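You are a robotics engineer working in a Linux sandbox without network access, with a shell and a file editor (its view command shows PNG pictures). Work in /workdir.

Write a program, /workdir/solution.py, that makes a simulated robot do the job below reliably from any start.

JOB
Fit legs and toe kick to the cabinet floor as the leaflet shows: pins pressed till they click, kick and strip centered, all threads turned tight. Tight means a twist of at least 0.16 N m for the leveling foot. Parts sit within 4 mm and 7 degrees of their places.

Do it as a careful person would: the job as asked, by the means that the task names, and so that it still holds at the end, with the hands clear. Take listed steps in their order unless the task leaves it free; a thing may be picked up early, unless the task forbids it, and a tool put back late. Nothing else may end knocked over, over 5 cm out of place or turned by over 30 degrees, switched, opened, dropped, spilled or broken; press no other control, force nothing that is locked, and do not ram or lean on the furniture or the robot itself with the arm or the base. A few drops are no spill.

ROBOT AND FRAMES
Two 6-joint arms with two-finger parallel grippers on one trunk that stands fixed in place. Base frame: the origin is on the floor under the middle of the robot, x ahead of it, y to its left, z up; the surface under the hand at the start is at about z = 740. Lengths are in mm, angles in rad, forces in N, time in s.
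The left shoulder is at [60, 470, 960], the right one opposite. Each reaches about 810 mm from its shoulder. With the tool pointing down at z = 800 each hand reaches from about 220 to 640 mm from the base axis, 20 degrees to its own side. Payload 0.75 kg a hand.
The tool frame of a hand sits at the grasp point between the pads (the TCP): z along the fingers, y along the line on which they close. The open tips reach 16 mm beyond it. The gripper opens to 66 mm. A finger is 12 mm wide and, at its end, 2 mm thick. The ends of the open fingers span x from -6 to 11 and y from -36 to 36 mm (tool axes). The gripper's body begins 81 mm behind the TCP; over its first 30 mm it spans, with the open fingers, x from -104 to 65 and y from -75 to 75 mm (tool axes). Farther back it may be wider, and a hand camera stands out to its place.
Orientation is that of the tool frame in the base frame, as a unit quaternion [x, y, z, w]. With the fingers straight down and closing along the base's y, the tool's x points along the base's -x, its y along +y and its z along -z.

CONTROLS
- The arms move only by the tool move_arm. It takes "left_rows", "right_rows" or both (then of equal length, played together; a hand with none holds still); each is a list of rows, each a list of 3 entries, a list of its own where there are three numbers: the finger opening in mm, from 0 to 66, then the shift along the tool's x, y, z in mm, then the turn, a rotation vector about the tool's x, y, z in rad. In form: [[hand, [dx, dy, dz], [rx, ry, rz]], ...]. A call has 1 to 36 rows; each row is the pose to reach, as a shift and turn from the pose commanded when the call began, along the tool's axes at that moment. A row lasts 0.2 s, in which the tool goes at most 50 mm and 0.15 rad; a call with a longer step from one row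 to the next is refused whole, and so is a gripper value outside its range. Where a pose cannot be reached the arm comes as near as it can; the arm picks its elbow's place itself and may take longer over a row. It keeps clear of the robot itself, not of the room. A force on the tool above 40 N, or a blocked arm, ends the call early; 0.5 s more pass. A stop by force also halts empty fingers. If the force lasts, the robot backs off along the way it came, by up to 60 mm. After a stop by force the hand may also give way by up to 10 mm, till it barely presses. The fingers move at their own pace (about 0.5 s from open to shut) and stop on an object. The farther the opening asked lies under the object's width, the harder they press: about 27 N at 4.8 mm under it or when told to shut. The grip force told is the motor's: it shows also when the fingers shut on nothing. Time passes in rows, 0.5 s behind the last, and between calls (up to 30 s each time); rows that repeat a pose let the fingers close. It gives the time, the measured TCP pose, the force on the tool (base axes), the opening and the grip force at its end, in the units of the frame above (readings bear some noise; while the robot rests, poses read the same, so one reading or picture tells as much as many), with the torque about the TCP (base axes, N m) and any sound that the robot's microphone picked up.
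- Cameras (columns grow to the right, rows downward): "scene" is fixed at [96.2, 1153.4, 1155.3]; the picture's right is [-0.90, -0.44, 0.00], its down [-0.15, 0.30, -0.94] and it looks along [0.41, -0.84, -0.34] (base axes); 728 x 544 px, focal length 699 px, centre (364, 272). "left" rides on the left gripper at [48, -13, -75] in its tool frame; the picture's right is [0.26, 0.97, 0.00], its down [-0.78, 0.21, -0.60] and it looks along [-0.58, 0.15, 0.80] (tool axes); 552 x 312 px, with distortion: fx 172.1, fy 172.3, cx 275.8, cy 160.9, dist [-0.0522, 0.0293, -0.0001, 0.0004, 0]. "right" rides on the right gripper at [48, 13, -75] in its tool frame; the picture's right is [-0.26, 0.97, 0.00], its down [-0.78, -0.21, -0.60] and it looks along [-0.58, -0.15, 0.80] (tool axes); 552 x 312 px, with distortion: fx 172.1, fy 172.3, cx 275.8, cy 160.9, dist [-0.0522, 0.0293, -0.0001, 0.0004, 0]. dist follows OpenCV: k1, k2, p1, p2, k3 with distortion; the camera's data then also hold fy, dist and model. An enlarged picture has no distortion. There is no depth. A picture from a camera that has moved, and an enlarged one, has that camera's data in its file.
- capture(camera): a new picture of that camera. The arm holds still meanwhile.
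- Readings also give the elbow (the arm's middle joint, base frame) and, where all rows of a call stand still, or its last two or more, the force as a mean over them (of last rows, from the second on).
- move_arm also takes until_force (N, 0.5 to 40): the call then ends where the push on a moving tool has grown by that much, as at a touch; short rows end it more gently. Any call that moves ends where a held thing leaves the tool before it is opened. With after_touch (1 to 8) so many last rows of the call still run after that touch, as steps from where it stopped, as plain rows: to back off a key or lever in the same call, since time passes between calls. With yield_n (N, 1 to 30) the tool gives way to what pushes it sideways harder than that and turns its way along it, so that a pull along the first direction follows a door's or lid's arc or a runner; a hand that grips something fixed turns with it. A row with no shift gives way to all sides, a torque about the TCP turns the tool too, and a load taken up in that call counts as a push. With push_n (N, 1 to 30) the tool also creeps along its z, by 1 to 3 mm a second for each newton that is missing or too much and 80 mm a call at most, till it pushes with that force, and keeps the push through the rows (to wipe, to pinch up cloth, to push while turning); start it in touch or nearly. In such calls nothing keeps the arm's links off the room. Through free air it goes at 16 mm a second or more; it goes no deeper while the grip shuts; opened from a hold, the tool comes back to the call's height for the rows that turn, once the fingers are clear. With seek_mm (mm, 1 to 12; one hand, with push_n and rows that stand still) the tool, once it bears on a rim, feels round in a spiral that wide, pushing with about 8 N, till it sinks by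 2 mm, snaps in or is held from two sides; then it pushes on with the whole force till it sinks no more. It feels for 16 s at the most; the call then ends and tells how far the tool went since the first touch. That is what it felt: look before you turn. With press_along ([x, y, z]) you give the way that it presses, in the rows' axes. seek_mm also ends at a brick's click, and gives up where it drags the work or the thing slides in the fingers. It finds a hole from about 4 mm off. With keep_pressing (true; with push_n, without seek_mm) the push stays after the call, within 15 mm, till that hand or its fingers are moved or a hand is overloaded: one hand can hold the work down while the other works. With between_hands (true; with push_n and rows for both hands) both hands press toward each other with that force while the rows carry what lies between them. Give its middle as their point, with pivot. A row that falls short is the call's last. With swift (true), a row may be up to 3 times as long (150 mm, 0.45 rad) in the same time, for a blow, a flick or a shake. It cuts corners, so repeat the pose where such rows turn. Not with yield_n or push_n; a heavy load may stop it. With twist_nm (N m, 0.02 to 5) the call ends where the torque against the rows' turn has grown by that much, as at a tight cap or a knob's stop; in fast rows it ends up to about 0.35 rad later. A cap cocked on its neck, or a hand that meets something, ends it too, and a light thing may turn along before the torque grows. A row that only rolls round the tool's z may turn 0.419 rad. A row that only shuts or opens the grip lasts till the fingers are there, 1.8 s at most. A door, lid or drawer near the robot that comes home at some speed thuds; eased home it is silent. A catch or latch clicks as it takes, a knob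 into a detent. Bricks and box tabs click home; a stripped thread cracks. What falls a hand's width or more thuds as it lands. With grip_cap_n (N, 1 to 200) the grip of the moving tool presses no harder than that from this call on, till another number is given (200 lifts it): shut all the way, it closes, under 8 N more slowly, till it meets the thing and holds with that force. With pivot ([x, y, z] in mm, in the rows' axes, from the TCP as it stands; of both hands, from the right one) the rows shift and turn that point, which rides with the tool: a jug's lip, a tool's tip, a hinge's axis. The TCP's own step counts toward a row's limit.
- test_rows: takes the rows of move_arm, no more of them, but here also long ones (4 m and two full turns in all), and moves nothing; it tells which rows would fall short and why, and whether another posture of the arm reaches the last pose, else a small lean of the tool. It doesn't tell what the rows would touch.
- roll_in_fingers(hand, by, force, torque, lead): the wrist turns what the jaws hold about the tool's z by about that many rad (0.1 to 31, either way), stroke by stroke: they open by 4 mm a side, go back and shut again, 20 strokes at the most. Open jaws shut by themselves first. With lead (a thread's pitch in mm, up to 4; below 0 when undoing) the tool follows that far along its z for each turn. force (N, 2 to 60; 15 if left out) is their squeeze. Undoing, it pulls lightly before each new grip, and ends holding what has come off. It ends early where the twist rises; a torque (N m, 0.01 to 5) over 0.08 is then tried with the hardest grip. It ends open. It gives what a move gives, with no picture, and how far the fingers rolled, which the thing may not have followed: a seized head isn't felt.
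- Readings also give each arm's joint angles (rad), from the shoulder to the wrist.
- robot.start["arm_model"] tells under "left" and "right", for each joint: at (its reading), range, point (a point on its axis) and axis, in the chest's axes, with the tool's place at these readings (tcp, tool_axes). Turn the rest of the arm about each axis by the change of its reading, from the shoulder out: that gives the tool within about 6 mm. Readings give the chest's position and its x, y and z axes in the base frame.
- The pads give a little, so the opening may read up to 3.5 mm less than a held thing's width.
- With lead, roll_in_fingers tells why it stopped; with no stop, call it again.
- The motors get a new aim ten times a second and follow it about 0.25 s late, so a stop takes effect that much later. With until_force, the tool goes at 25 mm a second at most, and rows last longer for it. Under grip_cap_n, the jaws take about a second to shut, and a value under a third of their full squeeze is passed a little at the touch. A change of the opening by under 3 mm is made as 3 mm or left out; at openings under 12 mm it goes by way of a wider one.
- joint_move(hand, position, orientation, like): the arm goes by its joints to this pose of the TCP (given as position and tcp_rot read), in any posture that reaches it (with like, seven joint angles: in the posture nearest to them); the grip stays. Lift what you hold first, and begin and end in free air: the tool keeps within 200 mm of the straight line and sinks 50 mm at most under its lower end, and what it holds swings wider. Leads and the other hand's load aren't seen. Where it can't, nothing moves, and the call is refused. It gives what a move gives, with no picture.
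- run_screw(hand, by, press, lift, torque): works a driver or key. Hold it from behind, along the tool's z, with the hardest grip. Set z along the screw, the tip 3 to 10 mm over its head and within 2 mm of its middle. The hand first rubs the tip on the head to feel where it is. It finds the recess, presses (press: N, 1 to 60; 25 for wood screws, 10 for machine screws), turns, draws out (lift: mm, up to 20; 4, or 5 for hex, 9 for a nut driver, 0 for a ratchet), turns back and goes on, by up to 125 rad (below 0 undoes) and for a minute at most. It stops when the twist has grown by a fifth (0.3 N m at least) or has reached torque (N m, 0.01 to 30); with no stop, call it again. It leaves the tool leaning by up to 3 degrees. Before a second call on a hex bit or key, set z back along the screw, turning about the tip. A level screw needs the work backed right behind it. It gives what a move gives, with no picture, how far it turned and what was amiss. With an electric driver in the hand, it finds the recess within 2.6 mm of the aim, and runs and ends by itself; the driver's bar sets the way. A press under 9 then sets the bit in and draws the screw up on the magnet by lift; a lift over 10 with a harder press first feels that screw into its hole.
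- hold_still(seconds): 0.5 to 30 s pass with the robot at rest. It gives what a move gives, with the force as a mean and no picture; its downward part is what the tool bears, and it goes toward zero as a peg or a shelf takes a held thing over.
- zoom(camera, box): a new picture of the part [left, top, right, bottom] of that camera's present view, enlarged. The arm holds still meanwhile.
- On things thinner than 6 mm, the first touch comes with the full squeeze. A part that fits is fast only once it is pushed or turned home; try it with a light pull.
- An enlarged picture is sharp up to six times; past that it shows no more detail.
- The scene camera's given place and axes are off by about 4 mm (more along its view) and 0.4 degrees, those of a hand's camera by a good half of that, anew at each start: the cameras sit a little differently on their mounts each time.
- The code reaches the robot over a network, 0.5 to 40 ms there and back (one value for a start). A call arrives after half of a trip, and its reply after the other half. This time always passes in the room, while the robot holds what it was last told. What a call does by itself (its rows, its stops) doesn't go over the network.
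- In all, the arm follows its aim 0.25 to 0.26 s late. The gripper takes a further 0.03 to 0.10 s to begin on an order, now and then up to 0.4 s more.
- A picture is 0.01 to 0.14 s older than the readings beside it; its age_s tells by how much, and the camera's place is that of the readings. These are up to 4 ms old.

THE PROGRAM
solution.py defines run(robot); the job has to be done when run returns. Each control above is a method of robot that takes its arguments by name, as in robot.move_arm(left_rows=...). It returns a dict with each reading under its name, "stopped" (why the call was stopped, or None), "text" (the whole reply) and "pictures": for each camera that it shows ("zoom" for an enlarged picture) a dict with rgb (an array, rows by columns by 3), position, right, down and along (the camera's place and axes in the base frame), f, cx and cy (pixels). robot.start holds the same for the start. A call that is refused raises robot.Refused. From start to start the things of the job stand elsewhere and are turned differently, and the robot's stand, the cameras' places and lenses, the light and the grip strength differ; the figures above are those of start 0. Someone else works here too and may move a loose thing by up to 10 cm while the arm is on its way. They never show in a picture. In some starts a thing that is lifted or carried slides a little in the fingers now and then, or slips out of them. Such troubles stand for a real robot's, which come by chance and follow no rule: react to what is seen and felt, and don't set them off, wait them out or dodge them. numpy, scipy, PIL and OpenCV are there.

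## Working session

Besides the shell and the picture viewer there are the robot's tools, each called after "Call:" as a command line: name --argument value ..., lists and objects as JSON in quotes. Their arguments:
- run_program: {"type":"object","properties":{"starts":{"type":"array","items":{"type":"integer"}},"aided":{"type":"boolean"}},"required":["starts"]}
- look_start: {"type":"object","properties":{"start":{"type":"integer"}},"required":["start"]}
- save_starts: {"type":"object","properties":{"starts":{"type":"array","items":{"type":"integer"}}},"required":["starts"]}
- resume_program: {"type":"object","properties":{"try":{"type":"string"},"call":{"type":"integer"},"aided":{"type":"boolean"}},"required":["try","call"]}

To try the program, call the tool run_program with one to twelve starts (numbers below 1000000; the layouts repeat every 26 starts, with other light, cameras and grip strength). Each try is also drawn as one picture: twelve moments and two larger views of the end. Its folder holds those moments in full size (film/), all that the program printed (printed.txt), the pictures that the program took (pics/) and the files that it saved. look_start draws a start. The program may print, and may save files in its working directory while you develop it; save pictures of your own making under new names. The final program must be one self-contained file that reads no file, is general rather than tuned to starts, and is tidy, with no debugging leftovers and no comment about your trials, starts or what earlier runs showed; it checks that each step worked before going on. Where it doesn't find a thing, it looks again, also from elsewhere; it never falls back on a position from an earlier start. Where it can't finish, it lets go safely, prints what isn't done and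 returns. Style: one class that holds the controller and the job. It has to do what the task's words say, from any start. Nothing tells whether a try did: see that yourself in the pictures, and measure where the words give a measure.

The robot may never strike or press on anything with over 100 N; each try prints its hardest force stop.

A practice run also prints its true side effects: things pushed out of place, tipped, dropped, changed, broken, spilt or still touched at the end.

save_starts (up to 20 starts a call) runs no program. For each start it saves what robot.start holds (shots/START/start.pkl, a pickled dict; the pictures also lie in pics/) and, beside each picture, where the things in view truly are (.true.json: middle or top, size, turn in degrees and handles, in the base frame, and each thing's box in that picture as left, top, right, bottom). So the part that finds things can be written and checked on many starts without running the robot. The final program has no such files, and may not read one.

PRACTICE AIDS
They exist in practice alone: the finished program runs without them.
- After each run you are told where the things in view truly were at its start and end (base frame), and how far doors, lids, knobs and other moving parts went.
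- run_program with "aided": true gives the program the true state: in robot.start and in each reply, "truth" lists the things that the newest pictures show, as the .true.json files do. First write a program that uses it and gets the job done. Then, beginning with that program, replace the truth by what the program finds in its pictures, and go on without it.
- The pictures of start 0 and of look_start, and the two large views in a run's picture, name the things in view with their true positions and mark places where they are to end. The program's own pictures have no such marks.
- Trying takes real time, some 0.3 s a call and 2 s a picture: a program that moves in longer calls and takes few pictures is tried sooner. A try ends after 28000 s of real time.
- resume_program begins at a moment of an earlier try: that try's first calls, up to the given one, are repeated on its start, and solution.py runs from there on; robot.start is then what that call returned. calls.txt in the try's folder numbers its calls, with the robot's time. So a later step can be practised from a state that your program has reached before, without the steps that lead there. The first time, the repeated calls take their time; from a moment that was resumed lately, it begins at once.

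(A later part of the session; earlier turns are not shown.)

```bash
cd /workdir; cat src/c_vis.py src/d_find.py
```

```text
# ---------------------------------------------------------------- pictures

def lens_of(picture):
    """The camera's data as the robot gives them."""
    axes = Rotation.from_matrix(np.transpose([picture['right'], picture['down'], picture['along']]))
    T = frame(picture['position'], axes.as_matrix())
    return Record(given=T, T=T, f=picture['f'], centre=np.array([picture['cx'], picture['cy']]),
                  size=np.array(picture['rgb'].shape[1::-1]))


def box_around(lens, T, points, margin):
    """The part of the picture of a camera at T that shows world points with a margin in mm."""
    uv, depth = project(Record(T=T, f=lens.f, centre=lens.centre), points)
    pad = margin * lens.f / np.maximum(depth[:, None], 40)
    low, high = np.clip((uv - pad).min(0), 0, lens.size), np.clip((uv + pad).max(0), 0, lens.size)
    half = lens.size / 2 * np.clip(((high - low) / lens.size).max(), 1 / 5.5, 1)
    middle = np.clip((low + high) / 2, half, lens.size - half)
    return [*(middle - half).tolist(), *(middle + half).tolist()]


def make_view(picture):
    """A picture to work with. Its pose T and its screens, (shape, pose) pairs in the way, are set by the caller."""
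    lens = lens_of(picture)
    return Record(rgb=np.asarray(picture['rgb'], np.uint8), given=lens.T, T=lens.T, f=lens.f, centre=lens.centre - .5,
                  size=lens.size, screens=[], token=object())


def recent(count):
    """Keep what a function gave for the views that it was last asked about."""
    def wrap(function):
        kept = {}

        def cached(view, *args):
            key = (view.token, *args)
            kept[key] = kept.pop(key) if key in kept else function(view, *args)
            if len(kept) > count:
                del kept[next(iter(kept))]
            return kept[key]
        return cached
    return wrap


def smoothed(view):
    return cv2.GaussianBlur(view.rgb.astype(np.float32), (0, 0), .7)


@recent(4)
def gradients(view):
    """The picture's slopes along its columns and rows, and their size in its grain."""
    image = smoothed(view)
    gx, gy = (cv2.Sobel(image, -1, *d, scale=1 / 8) for d in ((1, 0), (0, 1)))
    return gx, gy, max(float(np.median(np.sqrt((gx[::2, ::2] ** 2 + gy[::2, ::2] ** 2).mean(2)))), .3)


def project(view, P):
    Y = (P - view.T[:3, 3]) @ view.T[:3, :3]
    depth = np.maximum(Y[..., 2:], 1.)
    return Y[..., :2] / depth * view.f + view.centre, depth[..., 0]


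def on_plane(view, uv, z):
    """Where the rays through pixels meet a level plane."""
    uv = np.asarray(uv, float)
    ray = np.concatenate([(uv - view.centre) / view.f, np.ones_like(uv[..., :1])], -1) @ view.T[:3, :3].T
    return view.T[:3, 3] + ray * ((z - view.T[2, 3]) / np.minimum(ray[..., 2:], -1e-3))


def in_picture(view, uv, margin=3):
    return ((uv > margin) & (uv < view.size - 1 - margin)).all(-1)


def sample(image, uv):
    uv = uv.astype(np.float32)
    return cv2.remap(image, uv[..., 0], uv[..., 1], cv2.INTER_LINEAR, borderMode=cv2.BORDER_REPLICATE)


def unscreened(view, P, screens=()):
    free = np.ones(len(P), bool)
    for s, T in [*view.screens, *screens]:
        back = inv(T)
        free &= ~hidden(s, apply(back, P), apply(back, view.T[:3, 3]))
    return free


def visible_edges(view, s, T, screens=()):
    """Edge points of a posed shape in view: world points, pixel normals and weights."""
    P, D, weight = outline(s, apply(inv(T), view.T[:3, 3]))
    P, D = apply(T, P), D @ T[:3, :3].T
    uv, depth = project(view, P)
    along = project(view, P + .1 * D)[0] - uv
    length = np.linalg.norm(along, axis=1) * 10
    keep = in_picture(view, uv) & (depth > 20)
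    keep[keep] = unscreened(view, P[keep], screens)
    weight = weight * np.minimum(1, length * s.step / 2) * np.minimum(1, 2 * length * depth / view.f)
    return P[keep], unit(along[keep])[:, ::-1] * [1, -1], weight[keep]


def edge_peaks(view, uv, normal, reach):
    """Along each normal: the offsets and strengths (0 to 1) of the edges that cross it."""
    offsets = np.arange(-reach - 1, reach + 2, dtype=float)
    line = uv[:, None] + offsets[:, None] * normal[:, None]
    tangent = (normal[:, ::-1] * [1, -1])[:, None]
    *slopes, grain = gradients(view)
    gx, gy = (sum(sample(g, line + t * tangent) for t in (-1.2, 0, 1.2)) / 3 for g in slopes)
    nx, ny = normal[:, None, :1], normal[:, None, 1:]
    across = np.sqrt(((gx * nx + gy * ny) ** 2).mean(2))
    astray = np.sqrt(((gx * ny - gy * nx) ** 2).mean(2))
    a, b, c = across[:, :-2], across[:, 1:-1], across[:, 2:]
    peak = (b > a) & (b >= c) & (astray[:, 1:-1] < .45 * b)
    sharp = np.maximum(b - .8 * np.minimum(np.roll(across, 3, 1), np.roll(across, -3, 1))[:, 1:-1], 0)
    fine = np.clip(.5 * (a - c) / np.minimum(a - 2 * b + c, -1e-6), -.5, .5)
    return offsets[1:-1] + fine, peak * sharp ** 2 / (sharp ** 2 + (2 * grain) ** 2)


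def fit(s, T0, prior, views, screens=(), blur=4., start=None):
    """The pose near T0 (covariance prior) that lays the shape's edges on those of the pictures.

    blur is how many pixels the start may be off. The result also tells the share of the edges
    that were found (score), how much of them was in view (seen) and the covariance (cov).
    """
    T, stiff = T0 if start is None else start, np.linalg.inv(prior)
    result = Record(T=T, score=0., seen=0., cov=prior, info=0 * stiff)
    for sigma in [*np.geomspace(max(blur, .8), .8, 2 + int(2 * np.log2(max(blur, 1)))), .7]:
        found = []
        for view in views:
            P, normal, weight = visible_edges(view, s, T, screens)
            if len(P):
                uv = project(view, P)[0]
                found.append((view, apply(inv(T), P), normal, weight, uv,
                              *edge_peaks(view, uv, normal, int(2.5 * sigma + 1))))
        if not found:
            return result
        for _ in range(3):
            H, g, hit, total = np.zeros((6, 6)), np.zeros(6), 0, 0
            for view, local, normal, weight, uv0, offset, strength in found:
                P = apply(T, local)
                uv, depth = project(view, P)
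                miss = offset - ((uv - uv0) * normal).sum(1)[:, None]
                like = strength * np.exp(-.5 * (miss / sigma) ** 2)
                mass = like.sum(1)
                pull = np.c_[normal * view.f, -((uv - view.centre) * normal).sum(1)] / depth[:, None] @ view.T[:3, :3].T
                J = np.c_[pull, np.cross(P - T[:3, 3], pull)]
                w = weight ** 2 * mass / (mass + .15) / (2 * sigma ** 2 + 1)
                H += J.T @ (J * w[:, None])
                g += J.T @ (w * (like * miss).sum(1) / (mass + 1e-9))
                hit += weight @ (strength * np.exp(-.5 * (miss / 1.2) ** 2)).max(1)
                total += weight.sum()
            T = nudged(T, np.linalg.solve(H + stiff, g - stiff @ gap(T, T0)))
        result = Record(T=T, score=hit / max(total, 1e-6), seen=total, cov=np.linalg.inv(H + stiff), info=H)
    return result


@recent(60)
def ridges(view):
    """For each pixel, how clear an edge runs through it and in which direction, both from 0 to 255."""
    gx, gy, grain = gradients(view)
    xx, xy, yy = ((a * b).mean(2) for a, b in ((gx, gx), (gx, gy), (gy, gy)))
    size, angle = np.sqrt(xx + yy), .5 * np.arctan2(2 * xy, xx - yy)
    normal = np.stack([np.cos(angle), np.sin(angle)], -1)
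    grid = np.stack(np.meshgrid(*map(np.arange, view.size)), -1)
    near = [sample(size, grid + k * normal) for k in (-1, 1, -3, 3)]
    sharp = np.maximum(size - .8 * np.minimum(*near[2:]), 0) * (size >= np.maximum(*near[:2]))
    return np.uint8(255 * sharp ** 2 / (sharp ** 2 + (3 * grain) ** 2)), np.uint8(angle % PI / PI * 255)


@recent(16)
def soft_ridges(view, radius):
    """Eight maps, one for each edge direction, of how near a clear edge lies, from 0 to 255."""
    strength, angle = ridges(view)
    shares = np.float32(np.maximum(np.cos(2 * PI * (np.arange(256) / 255 - np.arange(8)[:, None] / 8)), 0) ** 3)
    return np.uint8([np.minimum(cv2.GaussianBlur(strength * share[angle], (0, 0), radius) * 2.5 * radius, 255)
                     for share in shares])


def vote(view, s, T, shifts, grid, screens=(), most=90):
    """For each shift of the posed shape, the share of its edges near edges of the picture; and their weight."""
    P, normal, weight = visible_edges(view, s, T, screens)
    if weight.sum() < 4:
        return np.zeros(len(shifts)), 0.
    total, pick = weight.sum(), np.linspace(0, len(P) - 1, min(most, len(P))).astype(int)
    P, normal, weight = P[pick], normal[pick], weight[pick]
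    uv, depth = project(view, P + shifts[:, None])
    maps = soft_ridges(view, int(np.clip(round(.5 * grid * view.f / np.median(depth)), 1, 6)))
    u, v = np.moveaxis(np.clip(np.rint(uv), 0, view.size - 1).astype(int), -1, 0)
    direction = np.rint(np.arctan2(normal[:, 1], normal[:, 0]) * 8 / PI).astype(int) % 8
    return (maps[direction, v, u] * in_picture(view, uv, 0)) @ weight / weight.sum() / 255, total


# ---------------------------------------------------------------- finding things

# For each kind: how many there are, the height of its telling face, and the least and most of its
# brightness, warmth (red over blue, logarithmic) and redness (red over green), against the table top.
LOOKS = {
    'kick': (1, 826, (.1, .9), (-1., -.2), (-.6, -.07)), 'strip': (1, 756, (.15, .85), (.3, .8), (.22, .42)),
    'block': (1, 760, (.75, 2.), (.28, .8), (.06, .3)), 'pin': (4, 748, (.2, 2.), (.8, 4.), (.38, 2.)),
    'socket': (4, 760, (0., .55), (-.35, .3), (-.15, .15)), 'foot': (4, 764, (0., .6), (-.35, .3), (-.15, .15)),
    'leg': (4, 830, (.3, 2.5), (-.4, .2), (-.2, .12)), 'clip': (2, 764, (.2, 2.5), (-.5, .15), (-.2, .12)),
}
# The directions of a part that can point down when it rests on the table; the usual ones first.
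DOWNS = {
    'socket': [(0, 0, -1), (0, 0, 1), (0, 1, .116), (0, -1, .116), (-1, 0, .116)],
    'pin': [(1, 0, 0), (0, 0, 1), (1, 0, -.36)], 'leg': [(0, 0, -1), (1, 0, 0)],
    'foot': [(0, 0, -1), (0, 0, 1), (1, 0, -.393)],
    'clip': [(0, 0, -1), (1, 0, 0), (-1, 0, 0), (0, -1, 0), (0, 1, 0), (0, -.108, 1)],
    'kick': [(0, 0, -1), (0, 1, 0)], 'strip': [(0, 0, -1), (0, 1, 0), (0, 0, 1)], 'block': [(0, 0, -1)],
}
USUAL = {'pin': 2}
FOLDS = {'pin': 0, 'foot': 0, 'leg': 4, 'kick': 2, 'strip': 2, 'block': 2}
CELL = 4.
GRID = np.stack(np.meshgrid(np.arange(240, 860, CELL), np.arange(-500, 770, CELL), [0.], indexing='ij'), -1)[:, :, 0]


def resting(kind, down, place, yaw, level=TABLE):
    """The pose of a part that rests on a level with its middle over place."""
    down = unit(down)
    R = turn(EZ * yaw) @ (turn(EX * PI) if down[2] > .999 else aligning(down, -EZ))
    s = SHAPES[kind]
    return frame([*(place[:2] - (R @ s.middle)[:2]), level - (np.vstack(s.corners) @ R[2]).min()], R)


def yaws(kind, down, step):
    folds = FOLDS.get(kind, 1) if abs(unit(down)[2]) > .999 else 1
    return np.arange(0, 2 * PI / folds - 1e-6, step * DEG) if folds else [0.]


def middle_of(thing):
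    return apply(thing.T, SHAPES[thing.kind].middle)


def table_colour(views, panel):
    places = GRID[2:110:4, 10:-10:4].reshape(-1, 3) + EZ * TABLE
    places = places[distance(SHAPES['panel'], apply(inv(panel), places)) > 10]
    pixels = [(view, project(view, places)[0]) for view in views]
    return np.median(np.vstack([sample(smoothed(view), uv[None])[0][in_picture(view, uv)] for view, uv in pixels]), 0)


def tint(view, kind):
    """Which pixels have the colour of a kind."""
    r, g, b = np.moveaxis((smoothed(view) + 2) / view.white, 2, 0)
    marks = (r + g + b) / 3, np.log(r / b), np.log(r / g)
    return np.prod([(m > low) & (m < high) for m, (low, high) in zip(marks, LOOKS[kind][2:])], 0).astype(np.float32)


def covered(view, screens):
    """Which pixels the posed shapes take up."""
    mask = np.zeros(view.size[::-1], np.uint8)
    for s, T in screens:
        for corners in s.corners:
            P = apply(T, corners)
            P = np.vstack([P + t * (np.roll(P, k, 0) - P) for k in (1, 2, 4) for t in (0, .25, .5, .75)])
            uv, depth = project(view, P)
            if (depth > 8).sum() > 2:
                cv2.fillConvexPoly(mask, cv2.convexHull(np.rint(uv[depth > 8]).astype(np.int32)), 1)
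    return cv2.dilate(mask, np.ones((7, 7))) > 0


def heat(views, kind, screens, level=None):
    """For each cell of the table, how well the views agree that the kind's colour shows there."""
    places = GRID + EZ * (level or LOOKS[kind][1])
    screens = [(s, T) for s, T in screens if apply(T, np.vstack(s.corners))[:, 2].max() > places[0, 0, 2] - 25]
    votes, weights = np.zeros((2, *GRID.shape[:2]))
    for view in views:
        free = ~covered(view, view.screens + screens)
        marks = tint(view, kind) * free
        if kind in ('leg', 'clip'):
            marks = np.minimum(cv2.GaussianBlur(ridges(view)[0] * marks, (0, 0), view.f / 60) / 34, 1)
        uv, depth = project(view, places)
        weight = in_picture(view, uv) * (sample(free.astype(np.float32), uv) > .5) * (300 / np.maximum(depth, 200)) ** 3
        votes += weight * sample(marks, uv)
        weights += weight
    return (votes / (weights + .15)).astype(np.float32)


def slide(mm=6., degrees=8.):
    """Covariance of a thing that rests on a level surface."""
    return spread([mm, mm, 1.], [.6, .6, degrees])


def agree(kind, T, views, screens=(), blur=4.):
    """Fit a resting thing in each view that shows it, and join the results."""
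    s, fits = SHAPES[kind], []
    for view in views:
        uv, depth = project(view, apply(T, np.vstack(s.corners)))
        if (in_picture(view, uv) & (depth < 520)).any() or s.radius > 90:
            fits.append(fit(s, T, spread([6, 6, 2], [1, 1, 8]), [view], screens, blur))
    fits = [f for f in fits if f.seen > 10]
    H, g = np.linalg.inv(slide(20, 20)), np.zeros(6)
    for f in fits:
        if f.score > .45:
            weight = f.info @ np.linalg.inv(np.eye(6) + spread(1.5, .3) @ f.info)
            H, g = H + weight, g + weight @ gap(f.T, T)
    seen = sum(f.seen for f in fits)
    return Record(kind=kind, T=nudged(T, np.linalg.solve(H, g) * [1, 1, 0, 0, 0, 1]), fitted=False, seen=seen,
                  score=sum(f.score * f.seen for f in fits) / (seen + 8))


def best_votes(kind, poses, views, shifts, grid, screens=()):
    """Pairs of share and pose: for each posed shape the shift that the views speak for most, best first."""
    shares, weights = np.zeros((len(poses), len(shifts))), np.full((len(poses), 1), 8.)
    for view in views:
        for k, T in enumerate(poses):
            share, weight = vote(view, SHAPES[kind], T, shifts, grid, screens)
            shares[k] += share * weight
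            weights[k] += weight
    found = [(share.max(), moved(T, shifts[share.argmax()])) for T, share in zip(poses, shares / weights)]
    return sorted(found, key=lambda pair: -pair[0])


def square(half_x, half_y, step):
    return np.array([[x, y, 0] for x in np.arange(-half_x, half_x + .1, step) for y in np.arange(-half_y, half_y + .1, step)])


def guesses(kind, place, views, screens, downs, step, level):
    """The views that show a place best, and the likely rests of a part there as (share, pose, down)."""
    probes = np.vstack([[*place[:2], level + z] + square(20, 20, 20) for z in (0, SHAPES[kind].high[2])])

    def worth(view):
        uv, depth = project(view, probes)
        return (in_picture(view, uv, 6) & unscreened(view, probes, screens)).mean() ** 2 * min(view.f / depth.mean(), 1.3)

    best = [view for view in sorted(views, key=worth)[:-3:-1] if worth(view) > .05]
    step *= .7 if kind == 'pin' else 1
    found = []
    for down in (downs or DOWNS[kind][:USUAL.get(kind, 1)]) if best else ():
        poses = [resting(kind, down, place, yaw, level) for yaw in yaws(kind, down, 20 if kind == 'pin' else 3.4 * step)]
        found += [(*pair, down) for pair in best_votes(kind, poses, best, square(7 * step, 7 * step, step), step, screens)[:3]]
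    return best, sorted(found, key=lambda guess: -guess[0])


def find_near(kind, place, views, screens=(), downs=None, level=TABLE):
    """The best fit of a part of that kind around a place."""
    best, likely = guesses(kind, place, views, screens, downs, 3., level)
    found = [Record(score=0.)]
    for _, T, down in likely[:6]:
        T = fit(SHAPES[kind], T, slide(), best[:1], screens, best[0].f / 85).T
        T = resting(kind, down, apply(T, SHAPES[kind].middle), yaw_of(T, kind, down), level)
        found.append(agree(kind, T, views, screens))
    return max(found, key=lambda thing: thing.score)


def yaw_of(T, kind, down):
    return rotvec(T[:3, :3] @ resting(kind, down, EZ, 0)[:3, :3].T)[2]


def find_bar(kind, views, screens, level=TABLE):
    """The best fit of one of the long things."""
    s, warm = SHAPES[kind], heat(views, kind, screens)
    offsets, best = square(200, 200, CELL).reshape(101, 101, 3), (0, None)
    for yaw in np.arange(0, PI, 2 * DEG):
        x, y, _ = np.moveaxis(abs(offsets @ turn(EZ * yaw)), 2, 0)
        inside = (x < s.high[0]) * np.clip(s.high[1] + 2 - y, 0, 4)
        around = (x < s.high[0] + 20) * (y < s.high[1] + 22) * (inside == 0)
        match = cv2.filter2D(warm, -1, inside / inside.sum() - .7 * around / around.sum(), borderType=cv2.BORDER_CONSTANT)
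        place = GRID.reshape(-1, 3)[match.argmax()]
        best = max(best, (match.max(), (place, yaw)), key=lambda pair: pair[0])
    if best[0] < .15:
        return Record(score=0.)
    place, yaw = best[1]
    poses = [resting(kind, -EZ, place, yaw + extra * DEG, level) for extra in np.arange(-3, 3.1, 1)]
    T = best_votes(kind, poses, views, square(6, 15, 3) @ turn(EZ * yaw).T, 3, screens)[0][1]
    return agree(kind, agree(kind, T, views, screens, 6).T, views, screens)


def end_of(view, kind, T, end):
    """How far from the middle of a posed bar the colour of its top ends on one side; None where it doesn't show."""
    x = np.arange(135, 245, .25)
    lines = np.array([np.c_[end * x, 0 * x + y, 0 * x + SHAPES[kind].high[2]] for y in (-2, 0, 2)])
    uv = project(view, apply(T, lines))[0]
    colour = np.log(sample(smoothed(view), uv).mean(0) + 8)
    jump = np.linalg.norm(colour[10:] - colour[:-10], axis=1) * in_picture(view, uv).all(0)[10:]
    first = np.argmax(jump > .25)
    if jump[first] > .25 and unscreened(view, apply(T, lines[1, :first + 20])).all():
        inner, outer = (np.exp(colour[np.clip(first + k, 0, len(x) - 1)]) for k in (-2, 18))
        share = np.clip((outer - np.exp(colour[first:first + 18])) @ (outer - inner) / norm(outer - inner) ** 2, 0, 1)
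        return x[first] + .25 * (share.sum() - .5)
    return None


def find_leaflet(views, kick, screens):
    poses = [frame([max(kick[0], 650) + 75, kick[1], TABLE], turn(EZ * yaw * DEG) @ LEAFLET_LEAN) for yaw in range(-12, 13, 3)]
    T = best_votes('leaflet', poses, views, square(95, 150, 5), 6, screens)[0][1]
    return agree('leaflet', T, views, screens, 8)


def screens_of(things):
    return [(SHAPES[thing.kind], thing.T) for thing in things if thing.kind != 'platform']


def find_parts(kind, views, things, wanted, downs=None, panel=None):
    """Up to wanted further parts of a kind, away from the known things: on the table, or else on the panel."""
    level, things = PANEL_TOP if panel else TABLE, [thing for thing in things if thing is not panel]
    height = level + 14 if downs else LOOKS[kind][1]
    warm = cv2.GaussianBlur(heat(views, kind, screens_of(things), height), (0, 0), 1 if kind == 'pin' else 2.5)

    def outside(thing, z):
        return distance(SHAPES[thing.kind], apply(inv(thing.T), GRID.reshape(-1, 3) + EZ * z)).reshape(warm.shape)

    for thing in things:
        warm *= outside(thing, level + 12) > (2 if kind == 'pin' else 8)
    if panel:
        warm *= outside(panel, level - 5) < 0
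    seeds, found = [], []
    while warm.max() > .1 and len(seeds) < 40:
        seeds.append(GRID.reshape(-1, 3)[warm.argmax()])
        warm *= np.linalg.norm(GRID - seeds[-1], axis=2) > (20 if kind == 'pin' else 32)

    def around(place):
        return [t for t in things + found if norm(middle_of(t)[:2] - place[:2]) < SHAPES[t.kind].radius + 110]

    ranked = [guess for seed in seeds for guess in guesses(kind, seed, views, screens_of(around(seed)), downs, 5., level)[1][:1]]
    for _, T, _ in sorted(ranked, key=lambda guess: -guess[0])[:3 * wanted + 3]:
        place = apply(T, SHAPES[kind].middle)
        if sum(part.score > .55 for part in found) < wanted and all(norm(middle_of(part) - place) > 18 for part in found):
            part = find_near(kind, place, views, screens_of(around(place)), downs, level)
            if part.score > .42 and not any(overlap(part, other) for other in around(place)):
                found.append(part)
    return sorted(found, key=lambda part: -part.score)[:wanted]


def overlap(a, b):
    """Whether a would stand inside the bounds of b."""
    s, P = SHAPES[b.kind], apply(inv(b.T) @ a.T, part_points(a.kind))
    return ((P > s.low + 3.5) & (P < s.high - 3.5)).all(1).mean() > .02
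```

```bash
cd /workdir; cat src/e_grasp.py src/f_arm.py
```

```text
# ---------------------------------------------------------------- ways to hold a part

# Point on the part, line along which the fingers close, width there, and where that point lies on the pads (x, z).
PINCHES = {
    'socket': [((0, 0, 15), axis, 36.9, (PAD_X, 8)) for axis in (EX, EY)],
    'pin': [((0, 0, 7), EY, 16., (PAD_X, 12))],
    'leg': [((0, 0, 72), EY, 28., (PAD_X, 2))],
    'clip': [((0, 0, 14), EX, 37., (PAD_X, 7))],
    'foot': [((0, 0, 20), EY, 46., (0, 7))],
    'kick': [((x, 0, 63), EY, 12., (PAD_X, 3)) for x in (0, 20, -20, 40, -40)],
    'strip': [((x, 0, 9), EY, 19.2, (PAD_X, 11)) for x in (0, 30, -30, 60, -60)],
}
# A bar is hooked in: it leans about its outer lower edge, comes down beside its place and is pushed over.
BARS = {'kick': Record(edge=np.array([0, 6., 0]), lean=15 * DEG, aside=-3.5),
        'strip': Record(edge=np.array([0, 6.5, 0]), lean=13 * DEG, aside=4.)}


@lru_cache(None)
def holds(kind):
    """All ways to hold a part: its pose in the tool frame and the width between the pads."""
    found = []
    for point, axis, width, (x, z) in PINCHES[kind]:
        for y in (axis, -axis):
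            for angle in np.arange(-180, 180, 5) * DEG:
                way = turn(y * angle) @ -EZ
                T = inv(frame(point, np.transpose([np.cross(y, way), y, way])) @ frame([-x, 0, -z]))
                if distance(SHAPES[kind], apply(inv(T), hand_points(2 * int(width / 2) + 4))).min() > .2:
                    found.append(Record(T=T, width=width, pinch=apply(T, point), price=abs(point[0]) / 30))
    return found


def twins(kind, T):
    """The poses that look the same as T."""
    count = FOLDS.get(kind, 1) or 24
    return [T @ frame(R=turn(EZ * 2 * PI * k / count)) for k in range(count)]


def leaning(kind, angle):
    """How a bar rolls when fingers that lean by an angle close on it."""
    point, _, width, _ = PINCHES[kind][0]
    return frame(point + EZ * (width / 2 + 4) * abs(np.sin(angle)), turn(EX * angle)) @ frame(-np.array(point))


def hooked(kind, lean, aside, height):
    """The pose of a bar on its way in, in the frame of its seat; lean and aside are shares of the full ones."""
    bar = BARS[kind]
    return frame(bar.edge + [0, aside * bar.aside, height], turn(-EX * lean * bar.lean)) @ frame(-bar.edge)


def over(value, limit, scale):
    return (np.maximum(value - limit, 0) / scale) ** 2


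def strain(q, T):
    """How awkward postures are: a leaning tool, a stretched elbow, a straight or far turned wrist."""
    q = np.moveaxis(q, -1, 0)
    return (over(np.arccos(np.clip(-T[..., 2, 2], -1, 1)), 0, .5) + over(.85, q[2], .18) + over(.6, q[4], .25)
            + over(abs(q[3]), 1.2, .6) + over(abs(q[5]), 1.6, .9) + over(q[4], 1.85, .2))


def cheapest_stops(cost, extra):
    """The cheapest way from the first row's place to the second's, by way of up to two of the other rows.

    cost tells how hard each hold (column) is at each place, extra is the price of a further carry.
    Returns the total and the (place, hold) pairs at which the part is taken and set down.
    """
    holding, trail, best = cost[0], [[(0, h)] for h in range(cost.shape[1])], (np.inf, [])
    for carries in range(3 if len(cost) > 2 else 1):
        if carries:
            lying = holding + cost[2:]
            again = lying.min(1)[:, None] + cost[2:] + extra
            came = lying.argmin(1)
            trail = [trail[came[r]] + [(r + 2, came[r]), (r + 2, h)] for h, r in enumerate(again.argmin(0))]
            holding = again.min(0)
        total = holding + cost[1]
        if total.min() < best[0]:
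            best = total.min(), trail[total.argmin()] + [(1, total.argmin())]
        if best[0] < (carries + 1) * extra:
            break
    return best

SWEEPS = {
    'left': [(560, 130), (680, 200), (760, 400), (730, 620), (650, 400), (610, 640), (530, 400), (490, 640),
             (410, 400), (380, 640), (300, 400), (290, 620)],
    'right': [(560, 20), (680, -90), (670, -320), (550, -110), (550, -340), (430, -90), (430, -340), (310, -90), (310, -320)],
}


CLUTCH, TIGHT = 14., .28
Trouble = RuntimeError


class CabinetBase:
    """Controls both arms and does the job."""

    def __init__(self, robot):
        self.robot = robot
        self.mishaps = (Trouble, ValueError, robot.Refused)
        self.arms = {hand: Record(error=np.zeros(18), opening=66., held=None, white=None, trim=np.zeros(6),
                                  synced=False)
                     for hand in SIDE}
        self.things = [Record(kind='platform', T=frame(), fitted=False)]
        self.panel = None
        self.fitted = {}
        self.sightings = []
        self.clicks = 0
        self.scene = lens_of(robot.start['pictures']['scene'])
        self.note(robot.start)
        for hand, arm in self.arms.items():
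            arm.lens = lens_of(robot.start['pictures'][hand])
            arm.given_mount = inv(arm.read) @ arm.lens.given
            arm.mount = arm.finger_mount = arm.given_mount
            arm.command = arm.read

    # ------------------------------------------------------------ readings

    def note(self, reply):
        self.clicks += any(word in reply.get('text', '').partition('heard')[2] for word in ('snap', 'click'))
        for hand, arm in self.arms.items():
            if hand + '_position' in reply:
                q = np.delete(reply[hand + '_joint angles'], 2)
                arm.read = frame(reply[hand + '_position'], forward(hand, q)[:3, :3])
                arm.q = inverse(hand, arm.read)
                arm.width = reply[hand + '_opening']
                arm.force = np.array(reply.get(hand + '_mean force', reply[hand + '_force']))
                arm.torque = np.array(reply[hand + '_wrist_torque'])
        return reply

    def pose_at(self, hand, q):
        """Where the tool truly is at read joint angles q."""
        return forward(hand, q + joint_error(hand, q, self.arms[hand].error))

    def tool(self, hand):
        return self.pose_at(hand, self.arms[hand].q)

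    def joints_for(self, hand, T, slack=0.):
        """Joint readings that put the tool truly at T, or None where the arm can't."""
        true = inverse(hand, T)
        if ((true < LOWEST_JOINTS - .12) | (true > HIGHEST_JOINTS + .12)).any():
            return None
        error = self.arms[hand].error
        q = true - joint_error(hand, true - error[:6], error)
        inside = (q > LOWEST_JOINTS - slack).all() and (q < HIGHEST_JOINTS + slack).all()
        return q if inside and true[2] > LOWEST_JOINTS[2] - slack else None

    # ------------------------------------------------------------ free space

    def clearance(self, points, skip=()):
        """How far points stay from the table and the known things, up to 40 mm."""
        least = min(40., points[:, 2].min() - TABLE)
        low, high = points.min(0) - least, points.max(0) + least
        carried = [arm.held.thing for arm in self.arms.values() if arm.held]
        for thing in self.things:
            s = SHAPES[thing.kind]
            middle = apply(thing.T, s.middle)
            reach = abs(thing.T[:3, :3]) @ (s.high - s.middle)
            if (middle + reach < low).any() or (middle - reach > high).any():
                continue
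            near = points[(abs(points - middle) < reach + max(least, 0)).all(1)]
            if len(near) and not any(thing is other for other in (*skip, *carried)):
                least = min(least, distance(s, apply(inv(thing.T), near)).min())
        return least

    def bulk(self, hand, opening=None, held=True):
        """Points of the hand and what it holds, in the tool frame."""
        arm = self.arms[hand]
        points = hand_points(2 * int(np.ceil((max(arm.opening, arm.width) if opening is None else opening) / 2)))
        if held and arm.held:
            points = np.vstack([points, apply(arm.held.T, part_points(arm.held.thing.kind))])
        return points

    def line(self, hand, A, B, step=25.):
        """Joint path on which the tool goes straight from A to B, or None."""
        way = gap(B, A)
        count = int(max(1, np.ceil(norm(way[:3]) / step), np.ceil(norm(way[3:]) / .12)))
        path = [self.joints_for(hand, nudged(A, way * k / count), .06) for k in range(1, count + 1)]
        return None if any(q is None for q in path) else path

    def raised(self, hand, T, height):
        """Joint path from T up to a height, drawing in where the arm is too short for that."""
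        if height <= T[2, 3]:
            return []
        inward = unit((shoulder(hand) - T[:3, 3] + T[:3, 2] * HAND) * [1, 1, 0])
        paths = [self.line(hand, T, moved(T, EZ * (height - T[2, 3]) + inward * pull)) for pull in (0, 15, 30, 60, 100, -40)]
        return max((path for path in paths if path), key=lambda path: min(path[-1][2], .6), default=None)

    def route(self, hand, goal, skip=()):
        """The lowest joint path to a tool pose that keeps clear of everything, or None."""
        start, q_start, q_goal = self.tool(hand), self.arms[hand].q, self.joints_for(hand, goal, .06)
        if q_goal is None:
            return None
        points = self.bulk(hand)
        ends = [(T[:3, 3], self.clearance(apply(T, points), skip) - 1.5) for T in (start, goal)]
        low = min(start[2, 3], goal[2, 3])
        for height in low + np.array([0, 25, 50, 80, 110, 150, 190, 240, 300]):
            up, down = self.raised(hand, start, height), self.raised(hand, goal, height)
            if up is None or down is None:
                continue
            a, b = [q_start, *up][-1], [q_goal, *down][-1]
            way = gap(forward(hand, b), forward(hand, a))
            count = int(max(1, norm(way[:3]) / 22, abs(b - a).sum() / .22))
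            path = [*up, *(a + (b - a) * k / count for k in range(1, count + 1)), *[q_goal, *down][-2::-1]]
            for q in path:
                T = self.pose_at(hand, q)
                need = min(16, *(max(free, 0) + .05 * norm(T[:3, 3] - p) for p, free in ends))
                if self.clearance(apply(T, points), skip) < need:
                    break
            else:
                return path
        return None

    # ------------------------------------------------------------ motion

    def send(self, hand, poses, **options):
        """Command poses (as the motors read them), one a row; tells whether the call ran through."""
        arm = self.arms[hand]
        steps = [inv(arm.command) @ T for T in poses]
        rows = [[float(arm.opening), s[:3, 3].tolist(), rotvec(s).tolist()] for s in steps]
        reply = self.note(self.robot.move_arm(**{hand + '_rows': rows}, **options))
        whole = not reply['stopped'] and 'out of reach' not in reply['text']
        arm.command, arm.synced = (poses[-1], arm.synced) if whole else (arm.read, False)
        arm.reply = reply
        return whole

    def lead(self, hand, q, direction=0.):
        """How far the joints' aims must lie ahead of q, against sag and against friction in a direction."""
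        weight = weight_on(hand, q)
        return self.arms[hand].trim + SAG * weight + (PLAY + PLAY_UNDER_WEIGHT * abs(weight)) * direction

    def resync(self, hand):
        """Make the commanded pose, which no reading tells, a known one. The hand has to be in free air."""
        arm = self.arms[hand]
        goal = forward(hand, arm.q + self.lead(hand, arm.q))
        self.note(self.robot.joint_move(hand=hand, position=goal[:3, 3].tolist(), like=np.insert(arm.q, 2, 0).tolist(),
                                        orientation=Rotation.from_matrix(goal[:3, :3]).as_quat().tolist()))
        arm.command, arm.synced = goal, True

    def follow(self, hand, path, pace=1., **options):
        """Run along a joint path, starting and ending gently."""
        arm = self.arms[hand]
        knots = np.array([inverse(hand, arm.command), *path])
        poses = [forward(hand, q) for q in knots]
        ways = np.array([gap(b, a) for a, b in zip(poses, poses[1:])])
        cost = np.maximum(np.linalg.norm(ways[:, :3], axis=1) / 44, np.linalg.norm(ways[:, 3:], axis=1) / .12)
        steps = abs(np.diff(knots, axis=0)).max(1) / np.interp(np.minimum(knots[1:, 2], knots[:-1, 2]), [.4, .9], [.06, .2])
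        cost = np.r_[0, np.cumsum(np.maximum(cost, steps) + 1e-6)] / pace
        speeds = np.ones(int(np.ceil(cost[-1] + .9)))
        speeds[[0, -1]] = .55
        marks = np.cumsum(speeds) / speeds.sum() * cost[-1]
        rows = [forward(hand, [np.interp(m, cost, j) for j in knots.T]) for m in marks]
        while rows:
            turned = [norm(rotvec(inv(arm.command) @ T)) for T in rows[:36]]
            count = next((k for k, a in enumerate(turned) if a > 2.7), len(turned))
            if not self.send(hand, rows[:count], **options):
                return False
            rows = rows[count:]
        return True

    def travel(self, hand, goal, skip=()):
        """Go to a pose through free air. Joint friction can read as a touch, so a stop is followed by a slower try."""
        arm = self.arms[hand]
        for pace in (.6 if arm.held else 1., .3):
            if not arm.synced:
                self.resync(hand)
            path = self.route(hand, goal, skip)
            if path is None:
                raise Trouble('no free way for the %s hand' % hand)
            arm.trim *= max(.3, 1 - norm(path[-1] - arm.q))
            if self.follow(hand, [q + self.lead(hand, q) for q in path], pace):
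                return
            if arm.held and not self.grips(hand):
                break
        raise Trouble('the %s hand was stopped on its way' % hand)

    def grips(self, hand):
        """Whether the opening still is that of the part that was taken."""
        arm = self.arms[hand]
        return -5 < arm.width - arm.held.hold.width < 2.5

    def set_fingers(self, hand, opening, **options):
        arm = self.arms[hand]
        arm.opening = float(np.clip(opening, 0, 66))
        self.send(hand, [arm.command], **options)

    def park(self, hand):
        goal = frame([300, 520 * SIDE[hand], 1010], pointing(0))
        if norm(self.tool(hand)[:3, 3] - goal[:3, 3]) > 30:
            self.travel(hand, goal)
```

```bash
cd /workdir; cat src/g_look.py src/h_plan.py
```

```text
    # ------------------------------------------------------------ looking

    def snap(self, hand, box):
        """An enlarged picture of a part of the hand camera's view."""
        arm = self.arms[hand]
        view = make_view(self.robot.zoom(camera=hand, box=[float(b) for b in box])['pictures']['zoom'])
        arm.read = view.given @ inv(arm.given_mount)
        arm.q = inverse(hand, arm.read)
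        view.hand, view.q, view.width = hand, arm.q, int(round(arm.width))
        self.locate(view)
        return view

    def locate(self, view):
        """Give a view its camera pose, as far as the arm's errors are known by now."""
        view.tool = self.pose_at(view.hand, view.q)
        view.T = view.tool @ self.arms[view.hand].mount
        view.screens = [(fingers(view.width, 1.5), view.tool)]
        view.white = self.arms[view.hand].white

    def look(self, hand, points, margin=10.):
        """A picture enlarged around world points, with a margin in mm."""
        return self.snap(hand, box_around(self.arms[hand].lens, self.tool(hand) @ self.arms[hand].mount, points, margin))

    def look_across(self, points, margin=10.):
        """A picture of the fixed camera, enlarged around world points."""
        box = box_around(self.scene, self.scene.T, points, margin)
        view = make_view(self.robot.zoom(camera='scene', box=box)['pictures']['zoom'])
        view.T = self.scene.T @ inv(self.scene.given) @ view.given
        view.screens = [(part, self.tool(hand)) for hand, arm in self.arms.items() for part in (fingers(int(arm.width), 1.5), BODY)]
        return view

    def align_scene(self):
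        """Correct the fixed camera's pose by where it sees the panel."""
        view = self.look_across(apply(self.panel.T, part_points('panel')), 25)
        others = screens_of(t for t in self.things if t is not self.panel)
        shifts = square(24, 24, 3) @ view.T[:3, :3].T
        start = best_votes('panel', [self.panel.T], [view], shifts, 3, others)[0][1]
        found = fit(SHAPES['panel'], self.panel.T, spread(10, .6), [view], others, 6, start)
        if found.score > .35:
            self.scene.T = self.panel.T @ inv(found.T) @ self.scene.T

    def viewpoint(self, hand, aim, reach, R):
        """The tool pose with axes R from which aim shows just above the finger tips, reach away."""
        sight = R @ unit([-.2, .08 * SIDE[hand], 1])
        return frame(aim - sight * reach - R @ self.arms[hand].mount[:3, 3], R)

    def overlook(self, hand, aim, reach=330., yaw=0., tilt=0., roll=0.):
        """Go to look down on a point, leaning more where the arm is short, and take a wide picture."""
        away = np.asarray(aim) - shoulder(hand)
        outward = np.cross(unit(away * [1, 1, 0]), EZ)
        for lean in np.array([0, 8, 16, 24, 32, 40, -10, -20]) * DEG:
            goal = self.viewpoint(hand, aim, reach, turn(outward * lean) @ pointing(yaw, tilt, roll))
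            if self.joints_for(hand, goal) is not None and self.clearance(apply(goal, self.bulk(hand))) > 25:
                self.travel(hand, goal)
                size = self.arms[hand].lens.size
                return self.snap(hand, size[[0, 1, 0, 1]] * [.24, 0, .76, .52])
        return None

    # ------------------------------------------------------------ calibration

    def measure_fingers(self, hand):
        """Fix the camera's place on the hand by where it sees the finger tips."""
        arm = self.arms[hand]
        view = self.look(hand, apply(self.tool(hand), [[0, -36, 8], [0, 36, 8]]), 14)
        view.T, view.screens = arm.given_mount, []
        model, prior = finger_tips(arm.width), spread(2.5, .2, lever=FINGER_TIP)
        tips = max((fit(model, frame(), prior, [view], blur=9, start=frame([x, y, 0]))
                    for x in (-2.5, 0, 2.5) for y in (-2.5, 0, 2.5)), key=lambda found: found.score)
        if tips.score > .6:
            arm.mount = arm.finger_mount = moved(arm.given_mount, FINGER_TIP - apply(tips.T, FINGER_TIP))
        return tips.score > .6

    def panel_guesses(self, view):
        """Poses of the panel that would explain a blue label in the view."""
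        r, g, b = np.moveaxis(smoothed(view) + 1, 2, 0)
        blue = cv2.morphologyEx(((b > 1.15 * r) & (b > .95 * g)).astype(np.uint8), cv2.MORPH_CLOSE, np.ones((3, 3)))
        for contour in cv2.findContours(blue, cv2.RETR_EXTERNAL, cv2.CHAIN_APPROX_NONE)[0]:
            middle, size, angle = cv2.minAreaRect(on_plane(view, contour[:, 0], PANEL_TOP)[:, :2].astype(np.float32))
            if 95 < max(size) < 175 and 10 < min(size) < 34:
                for half in (0, PI):
                    R = turn(EZ * (angle * DEG + half + (size[0] < size[1]) * PI / 2))
                    yield frame([*middle, PANEL_TOP], R) @ frame([0, -62, 0])

    def sight_panel(self, view):
        """Find the panel in a view however wrong the arm reads, and learn the arm's errors from it."""
        panel, loose = SHAPES['panel'], spread(40, 8)
        best = fit(panel, self.panel.T, loose, [view], blur=12) if self.panel else Record(score=0)
        for guess in self.panel_guesses(view):
            for tilt in np.array([(0, 0), (4, 0), (-4, 0), (0, 4), (0, -4), (5, 5), (-5, 5), (5, -5), (-5, -5)]) * DEG:
                if best.score < .62:
                    start = nudged(guess @ frame([0, 62, 0]), np.r_[0, 0, 0, tilt, 0]) @ frame([0, -62, 0])
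                    best = max(best, fit(panel, start, loose, [view], blur=14), key=lambda found: found.score)
        if best.score < .55 or best.seen < 120:
            return False
        if self.panel is None:
            self.panel = Record(kind='panel', T=upright(best.T, PANEL_TOP), fitted=True)
            self.things.append(self.panel)
        noise = best.cov + spread(.5, .07, lever=view.T[:3, 3] - best.T[:3, 3])
        self.sightings.append((view.hand, view.q, inv(view.T) @ best.T, np.linalg.cholesky(np.linalg.inv(noise)).T))
        self.solve_errors()
        return True

    def solve_errors(self):
        """The joint errors, camera turns and panel pose that best explain all sightings of the panel."""
        scale = np.r_[np.r_[2, 2, 2, 4, 4, 4, np.full(6, .5), np.full(6, .25), np.full(3, .25)] * DEG, .15, .15, .3]
        tips, panel = frame(FINGER_TIP), self.panel.T

        def unpack(x):
            for arm, part in zip(self.arms.values(), x[3:].reshape(2, -1) * scale):
                arm.error = part[:18]
                arm.mount = tips @ frame(part[21:], turn(part[18:21])) @ inv(tips) @ arm.finger_mount
            self.panel.T = nudged(panel, np.r_[x[:2], 0, 0, 0, x[2] * DEG])

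        def misfit(x):
            unpack(x)
            return np.concatenate([x[3:]] + [
                weight @ gap(self.pose_at(hand, q) @ self.arms[hand].mount @ seen, self.panel.T)
                for hand, q, seen, weight in self.sightings])

        unpack(least_squares(misfit, np.zeros(3 + 2 * len(scale)), loss='soft_l1', f_scale=2., max_nfev=15).x)

    def calibrate(self, hand):
        """Look at the panel from several postures; returns the views."""
        side, views, good = SIDE[hand], [], 0
        for aim in ((430, 130), (380, 60), (380, 220), (480, 130), (330, 130), (430, -40), (430, 320)):
            if self.panel is None:
                views.append(self.overlook(hand, [*aim, TABLE], 350, -.6 * side))
                if views[-1] and not self.sight_panel(views[-1]):
                    self.sight_panel(self.snap(hand, [0, 0, *self.arms[hand].lens.size]))
        if self.panel is None:
            raise Trouble('the panel was not found')
        for yaw, tilt, roll, reach in ((-50, 0, 0, 330), (5, 10, -22, 300), (-110, 18, 12, 300), (-165, -10, 20, 300),
                                       (-70, -15, 0, 300), (-30, 25, 15, 320), (-90, 5, -15, 330), (-10, 0, 0, 330)):
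            if good < 5:
                aim = self.panel.T[:3, 3] + [15, 20 * side, 0]
                views.append(self.overlook(hand, aim, reach, yaw * DEG * side, tilt * DEG, roll * DEG * side))
                good += bool(views[-1]) and self.sight_panel(views[-1])
        if good < 3:
            raise Trouble('the %s hand could not be calibrated' % hand)
        return [view for view in views if view]

    def sweep(self, hand, spots):
        views = [self.overlook(hand, [*spot, TABLE]) for spot in spots]
        return [view for view in views if view]

    def survey(self):
        """Calibrate both arms, take pictures of the whole table and find the things on it."""
        views = []
        self.things = [thing for thing in self.things if thing.kind in ('platform', 'panel')]
        self.park('right')
        for hand, spots in SWEEPS.items():
            for yaw, y in ((0, 420), (-1, 300), (-.5, 150)):
                self.overlook(hand, [400, y * SIDE[hand], TABLE], yaw=yaw * SIDE[hand])
                if self.measure_fingers(hand):
                    break
            self.set_fingers(hand, 0)
            own = self.calibrate(hand) + self.sweep(hand, spots)
            self.park(hand)
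            self.arms[hand].white = table_colour(own, self.panel.T)
            views += own
        for view in views:
            self.locate(view)
        for kind in ('kick', 'strip', 'block'):
            bar = find_bar(kind, views, screens_of(self.things), TABLE + 6 * (kind == 'kick'))
            if bar.score > .45:
                self.things.append(bar)
                if kind == 'kick':
                    self.things.append(Record(kind='stand', T=moved(bar.T, -6 * EZ), fitted=False))
                    self.things.append(find_leaflet(views, bar.T[:3, 3], screens_of(self.things)))
        for kind in ('pin', 'socket', 'foot', 'clip', 'leg'):
            self.things += find_parts(kind, views, self.things, LOOKS[kind][0])
        self.align_scene()

    def rediscover(self, thing, place):
        """Look for a part that is not where it was: around a place at first, then all over the table."""
        self.things = [other for other in self.things if other is not thing]
        kind, near = thing.kind, 'left' if place[1] > 0 else 'right'
        views, best = [], Record(score=0.)
        for hand, spots in [(near, place[:2] + np.array([(55, 0), (-55, 0)])),
                            (near, place[:2] + np.array([(130, 90), (130, -90), (-110, 90), (-110, -90)])),
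                            *((hand, [*SWEEPS[hand], (430, 130), (310, 130)]) for hand in sorted(SIDE, key=near.__ne__))]:
            self.park(OTHER[hand])
            self.arms[hand].opening = 0.
            views += self.sweep(hand, spots)
            if kind in BARS:
                found = (find_bar(kind, views, screens_of(self.things), level) for level in (TABLE, TABLE + 6, PANEL_TOP))
            else:
                found = (part for downs, panel in ((None, None), (DOWNS[kind], None), (DOWNS[kind], self.panel))
                         for part in find_parts(kind, views, self.things, 1, downs, panel))
            for part in found:
                best = max(best, part, key=lambda part: part.score)
                if best.score > .68:
                    break
            if best.score > .52:
                thing.T = best.T
                self.things.append(thing)
                return
        raise Trouble('a %s was not found' % kind)

    def follow_panel(self, hand):
        """Find the panel again, and move the parts that are fitted to it along."""
        arm, shape = self.arms[hand], SHAPES['panel']
        for aside, yaw in ((0, -50), (90, 0), (-90, -90)):
            view = self.overlook(hand, self.panel.T[:3, 3] + aside * EY, 350, yaw * DEG * SIDE[hand])
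            if view is None:
                continue
            if arm.held:
                view.screens.append((SHAPES[arm.held.thing.kind], self.carried(hand)))
            poses = [self.panel.T @ frame(R=turn(EZ * a * DEG)) for a in range(-24, 25, 3)]
            fits = []
            for T in [self.panel.T, *(T for _, T in best_votes('panel', poses, [view], square(110, 110, 5), 5)[:3])]:
                parts = [(s, T @ inv(self.panel.T) @ P) for s, P in screens_of(self.fitted.values())]
                fits.append(fit(shape, T, slide(8, 3), [view], parts, 8))
            found = max(fits, key=lambda found: found.score * min(found.seen, 150))
            if found.score > .5 and found.seen > 80:
                change = upright(found.T, PANEL_TOP) @ inv(self.panel.T)
                for thing in (self.panel, *self.fitted.values()):
                    thing.T = change @ thing.T
                return
        raise Trouble('the panel was not found again')

    # ------------------------------------------------------------ planning

    def hardness(self, hand, tools, rise=45.):
        """The strain of the arm at tool poses; infinite where it can't get there from rise above."""
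        high, offset = tools.copy(), self.arms[hand].error[:6]
        high[..., 2, 3] += rise
        able = tools[..., 2, 2] < -.45
        for T in (high, tools):
            true = inverse(hand, T)
            q = true - offset
            able &= ((q > LOWEST_JOINTS + .02) & (q < HIGHEST_JOINTS - .02)).all(-1) & (true[..., 2] > LOWEST_JOINTS[2])
        return np.where(able, strain(q, tools), np.inf)

    def crowding(self, tool, opening, skip):
        """The price of little room for the hand at a pose."""
        points = apply(tool, hand_points(2 * int(opening / 2)))
        near = np.linalg.norm(points - apply(tool, FINGER_TIP), axis=1) < opening / 2 + 25
        tips, body = self.clearance(points[near], skip), self.clearance(points[~near], skip)
        return over(5, tips, 4) + over(12, body, 4) if tips > 0 and body > 3 else np.inf

    def rests(self, thing, goal):
        """Poses, grouped by looks, in which a part can be set down at free places."""
        kind, s = thing.kind, SHAPES[thing.kind]
        if kind in BARS:
            return [twins(kind, self.panel.T @ LANES[kind])]
        spots = np.array([[x, y, TABLE] for x in range(275, 640, 25) for y in range(-300, 630, 25)], float)
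        edge = distance(SHAPES['panel'], apply(inv(self.panel.T), spots + 9 * EZ) * [1, 1, 0] - 9 * EZ)
        local = abs(apply(inv(self.panel.T), spots)[:, :2])
        inside = (local < SHAPES['panel'].high[:2] - s.radius).all(1)
        spots[inside, 2] = PANEL_TOP
        room = np.min([distance(SHAPES[t.kind], apply(inv(t.T), spots + EZ * z)) for t in self.things
                       if t is not thing and t is not self.panel for z in (3, 14)], 0)
        room = np.where(inside, room, np.minimum(room, edge + 10))
        need = norm((s.high - s.low)[:2]) / 2 + 26
        spots, room = spots[room > need], np.minimum(room[room > need], need + 40)
        reach = [np.linalg.norm(spots - shoulder(hand), axis=1) for hand in SIDE]
        chosen = []
        for far, count in ((np.maximum(*reach), 8), (np.linalg.norm(spots - middle_of(thing), axis=1) / 2, 4),
                           (np.linalg.norm(spots - goal[:3, 3], axis=1) / 2, 4)):
            chosen += list(np.argsort(far - room)[:count])
        down = DOWNS[kind][0]
        folds = (FOLDS.get(kind, 1) or 24) if down[2] < 0 else 1
        return [[resting(kind, down, spot, 2 * PI * (k / 24 + n / folds), spot[2]) for n in range(folds)]
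                for spot in spots[np.unique(chosen)] for k in range(24 // folds)]

    def plan(self, thing, goals, rise, relay=True):
        """The first carry on the easiest way of a part to one of the goals, or None.

        Where one carry can't do it, the part is set down on the way and taken anew, maybe by the other hand.
        """
        bar = thing.kind in BARS
        sources = [(T, lean) for T in twins(thing.kind, thing.T) for lean in np.arange(-24, 25, 2) * DEG if bar or not lean]
        places = [[T @ leaning(thing.kind, lean) for T, lean in sources], goals] + (self.rests(thing, goals[0]) if relay else [])
        poses, first = np.concatenate(places), np.cumsum([0] + [len(place) for place in places])
        choices = [(hand, hold) for hand in SIDE for hold in holds(thing.kind)]
        backs = np.array([inv(hold.T) for hold in holds(thing.kind)])
        rises = np.where(np.arange(len(poses)) < first[1], 45, rise)[:, None]
        slopes = np.einsum('pi,hij->phj', poses[:, 2, :3], backs[:, :3, :3])
        usable = (slopes[..., 2] < -.45) & (bar | (abs(slopes[..., 1]) < .2))
        cost = np.full((len(poses), 2, len(backs)), np.inf)
        p, h = np.nonzero(usable)
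        for k, hand in enumerate(SIDE):
            cost[p, k, h] = self.hardness(hand, poses[p] @ backs[h], rises[p, 0])
        cost = cost.reshape(len(poses), -1)
        cost[:first[1]] += [[over(abs(lean), 0, .12)] for _, lean in sources]
        cost[first[1]:first[2]] = 1.5 * cost[first[1]:first[2]] + [hold.price for _, hold in choices]
        least, checked = np.minimum.reduceat(cost, first[:-1]), set()
        while True:
            total, stops = cheapest_stops(least, 3.)
            stances = [(first[n] + cost[first[n]:first[n + 1], h].argmin(), n, h) for n, h in stops]
            if checked.issuperset(stances):
                break
            for p, n, h in set(stances) - checked:
                hold = choices[h][1]
                cost[p, h] += self.crowding(poses[p] @ inv(hold.T), hold.width + (8 if n == 1 else 14), [thing])
                least[n, h] = cost[first[n]:first[n + 1], h].min()
            checked.update(stances)
        if not stances:
            return None
        hand, hold = choices[stances[0][2]]
        source, lean = sources[stances[0][0]]
        return Record(cost=total, thing=thing, hand=hand, hold=hold, source=source, lean=lean,
                      goal=poses[stances[1][0]], way=stances[1][0] - first[1], last=len(stances) == 2)

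    def easiest(self, tools, opening, skip=()):
        """The hand and the pose, out of some tool poses, that are the easiest."""
        best = np.inf, None, None
        for hand in SIDE:
            cost = self.hardness(hand, np.array(tools))
            for k in np.argsort(cost):
                if cost[k] < best[0]:
                    best = min(best, (cost[k] + self.crowding(tools[k], opening, skip), hand, tools[k]), key=lambda b: b[0])
        if best[1] is None:
            raise Trouble('no hand reaches the place')
        return best[1:]
```

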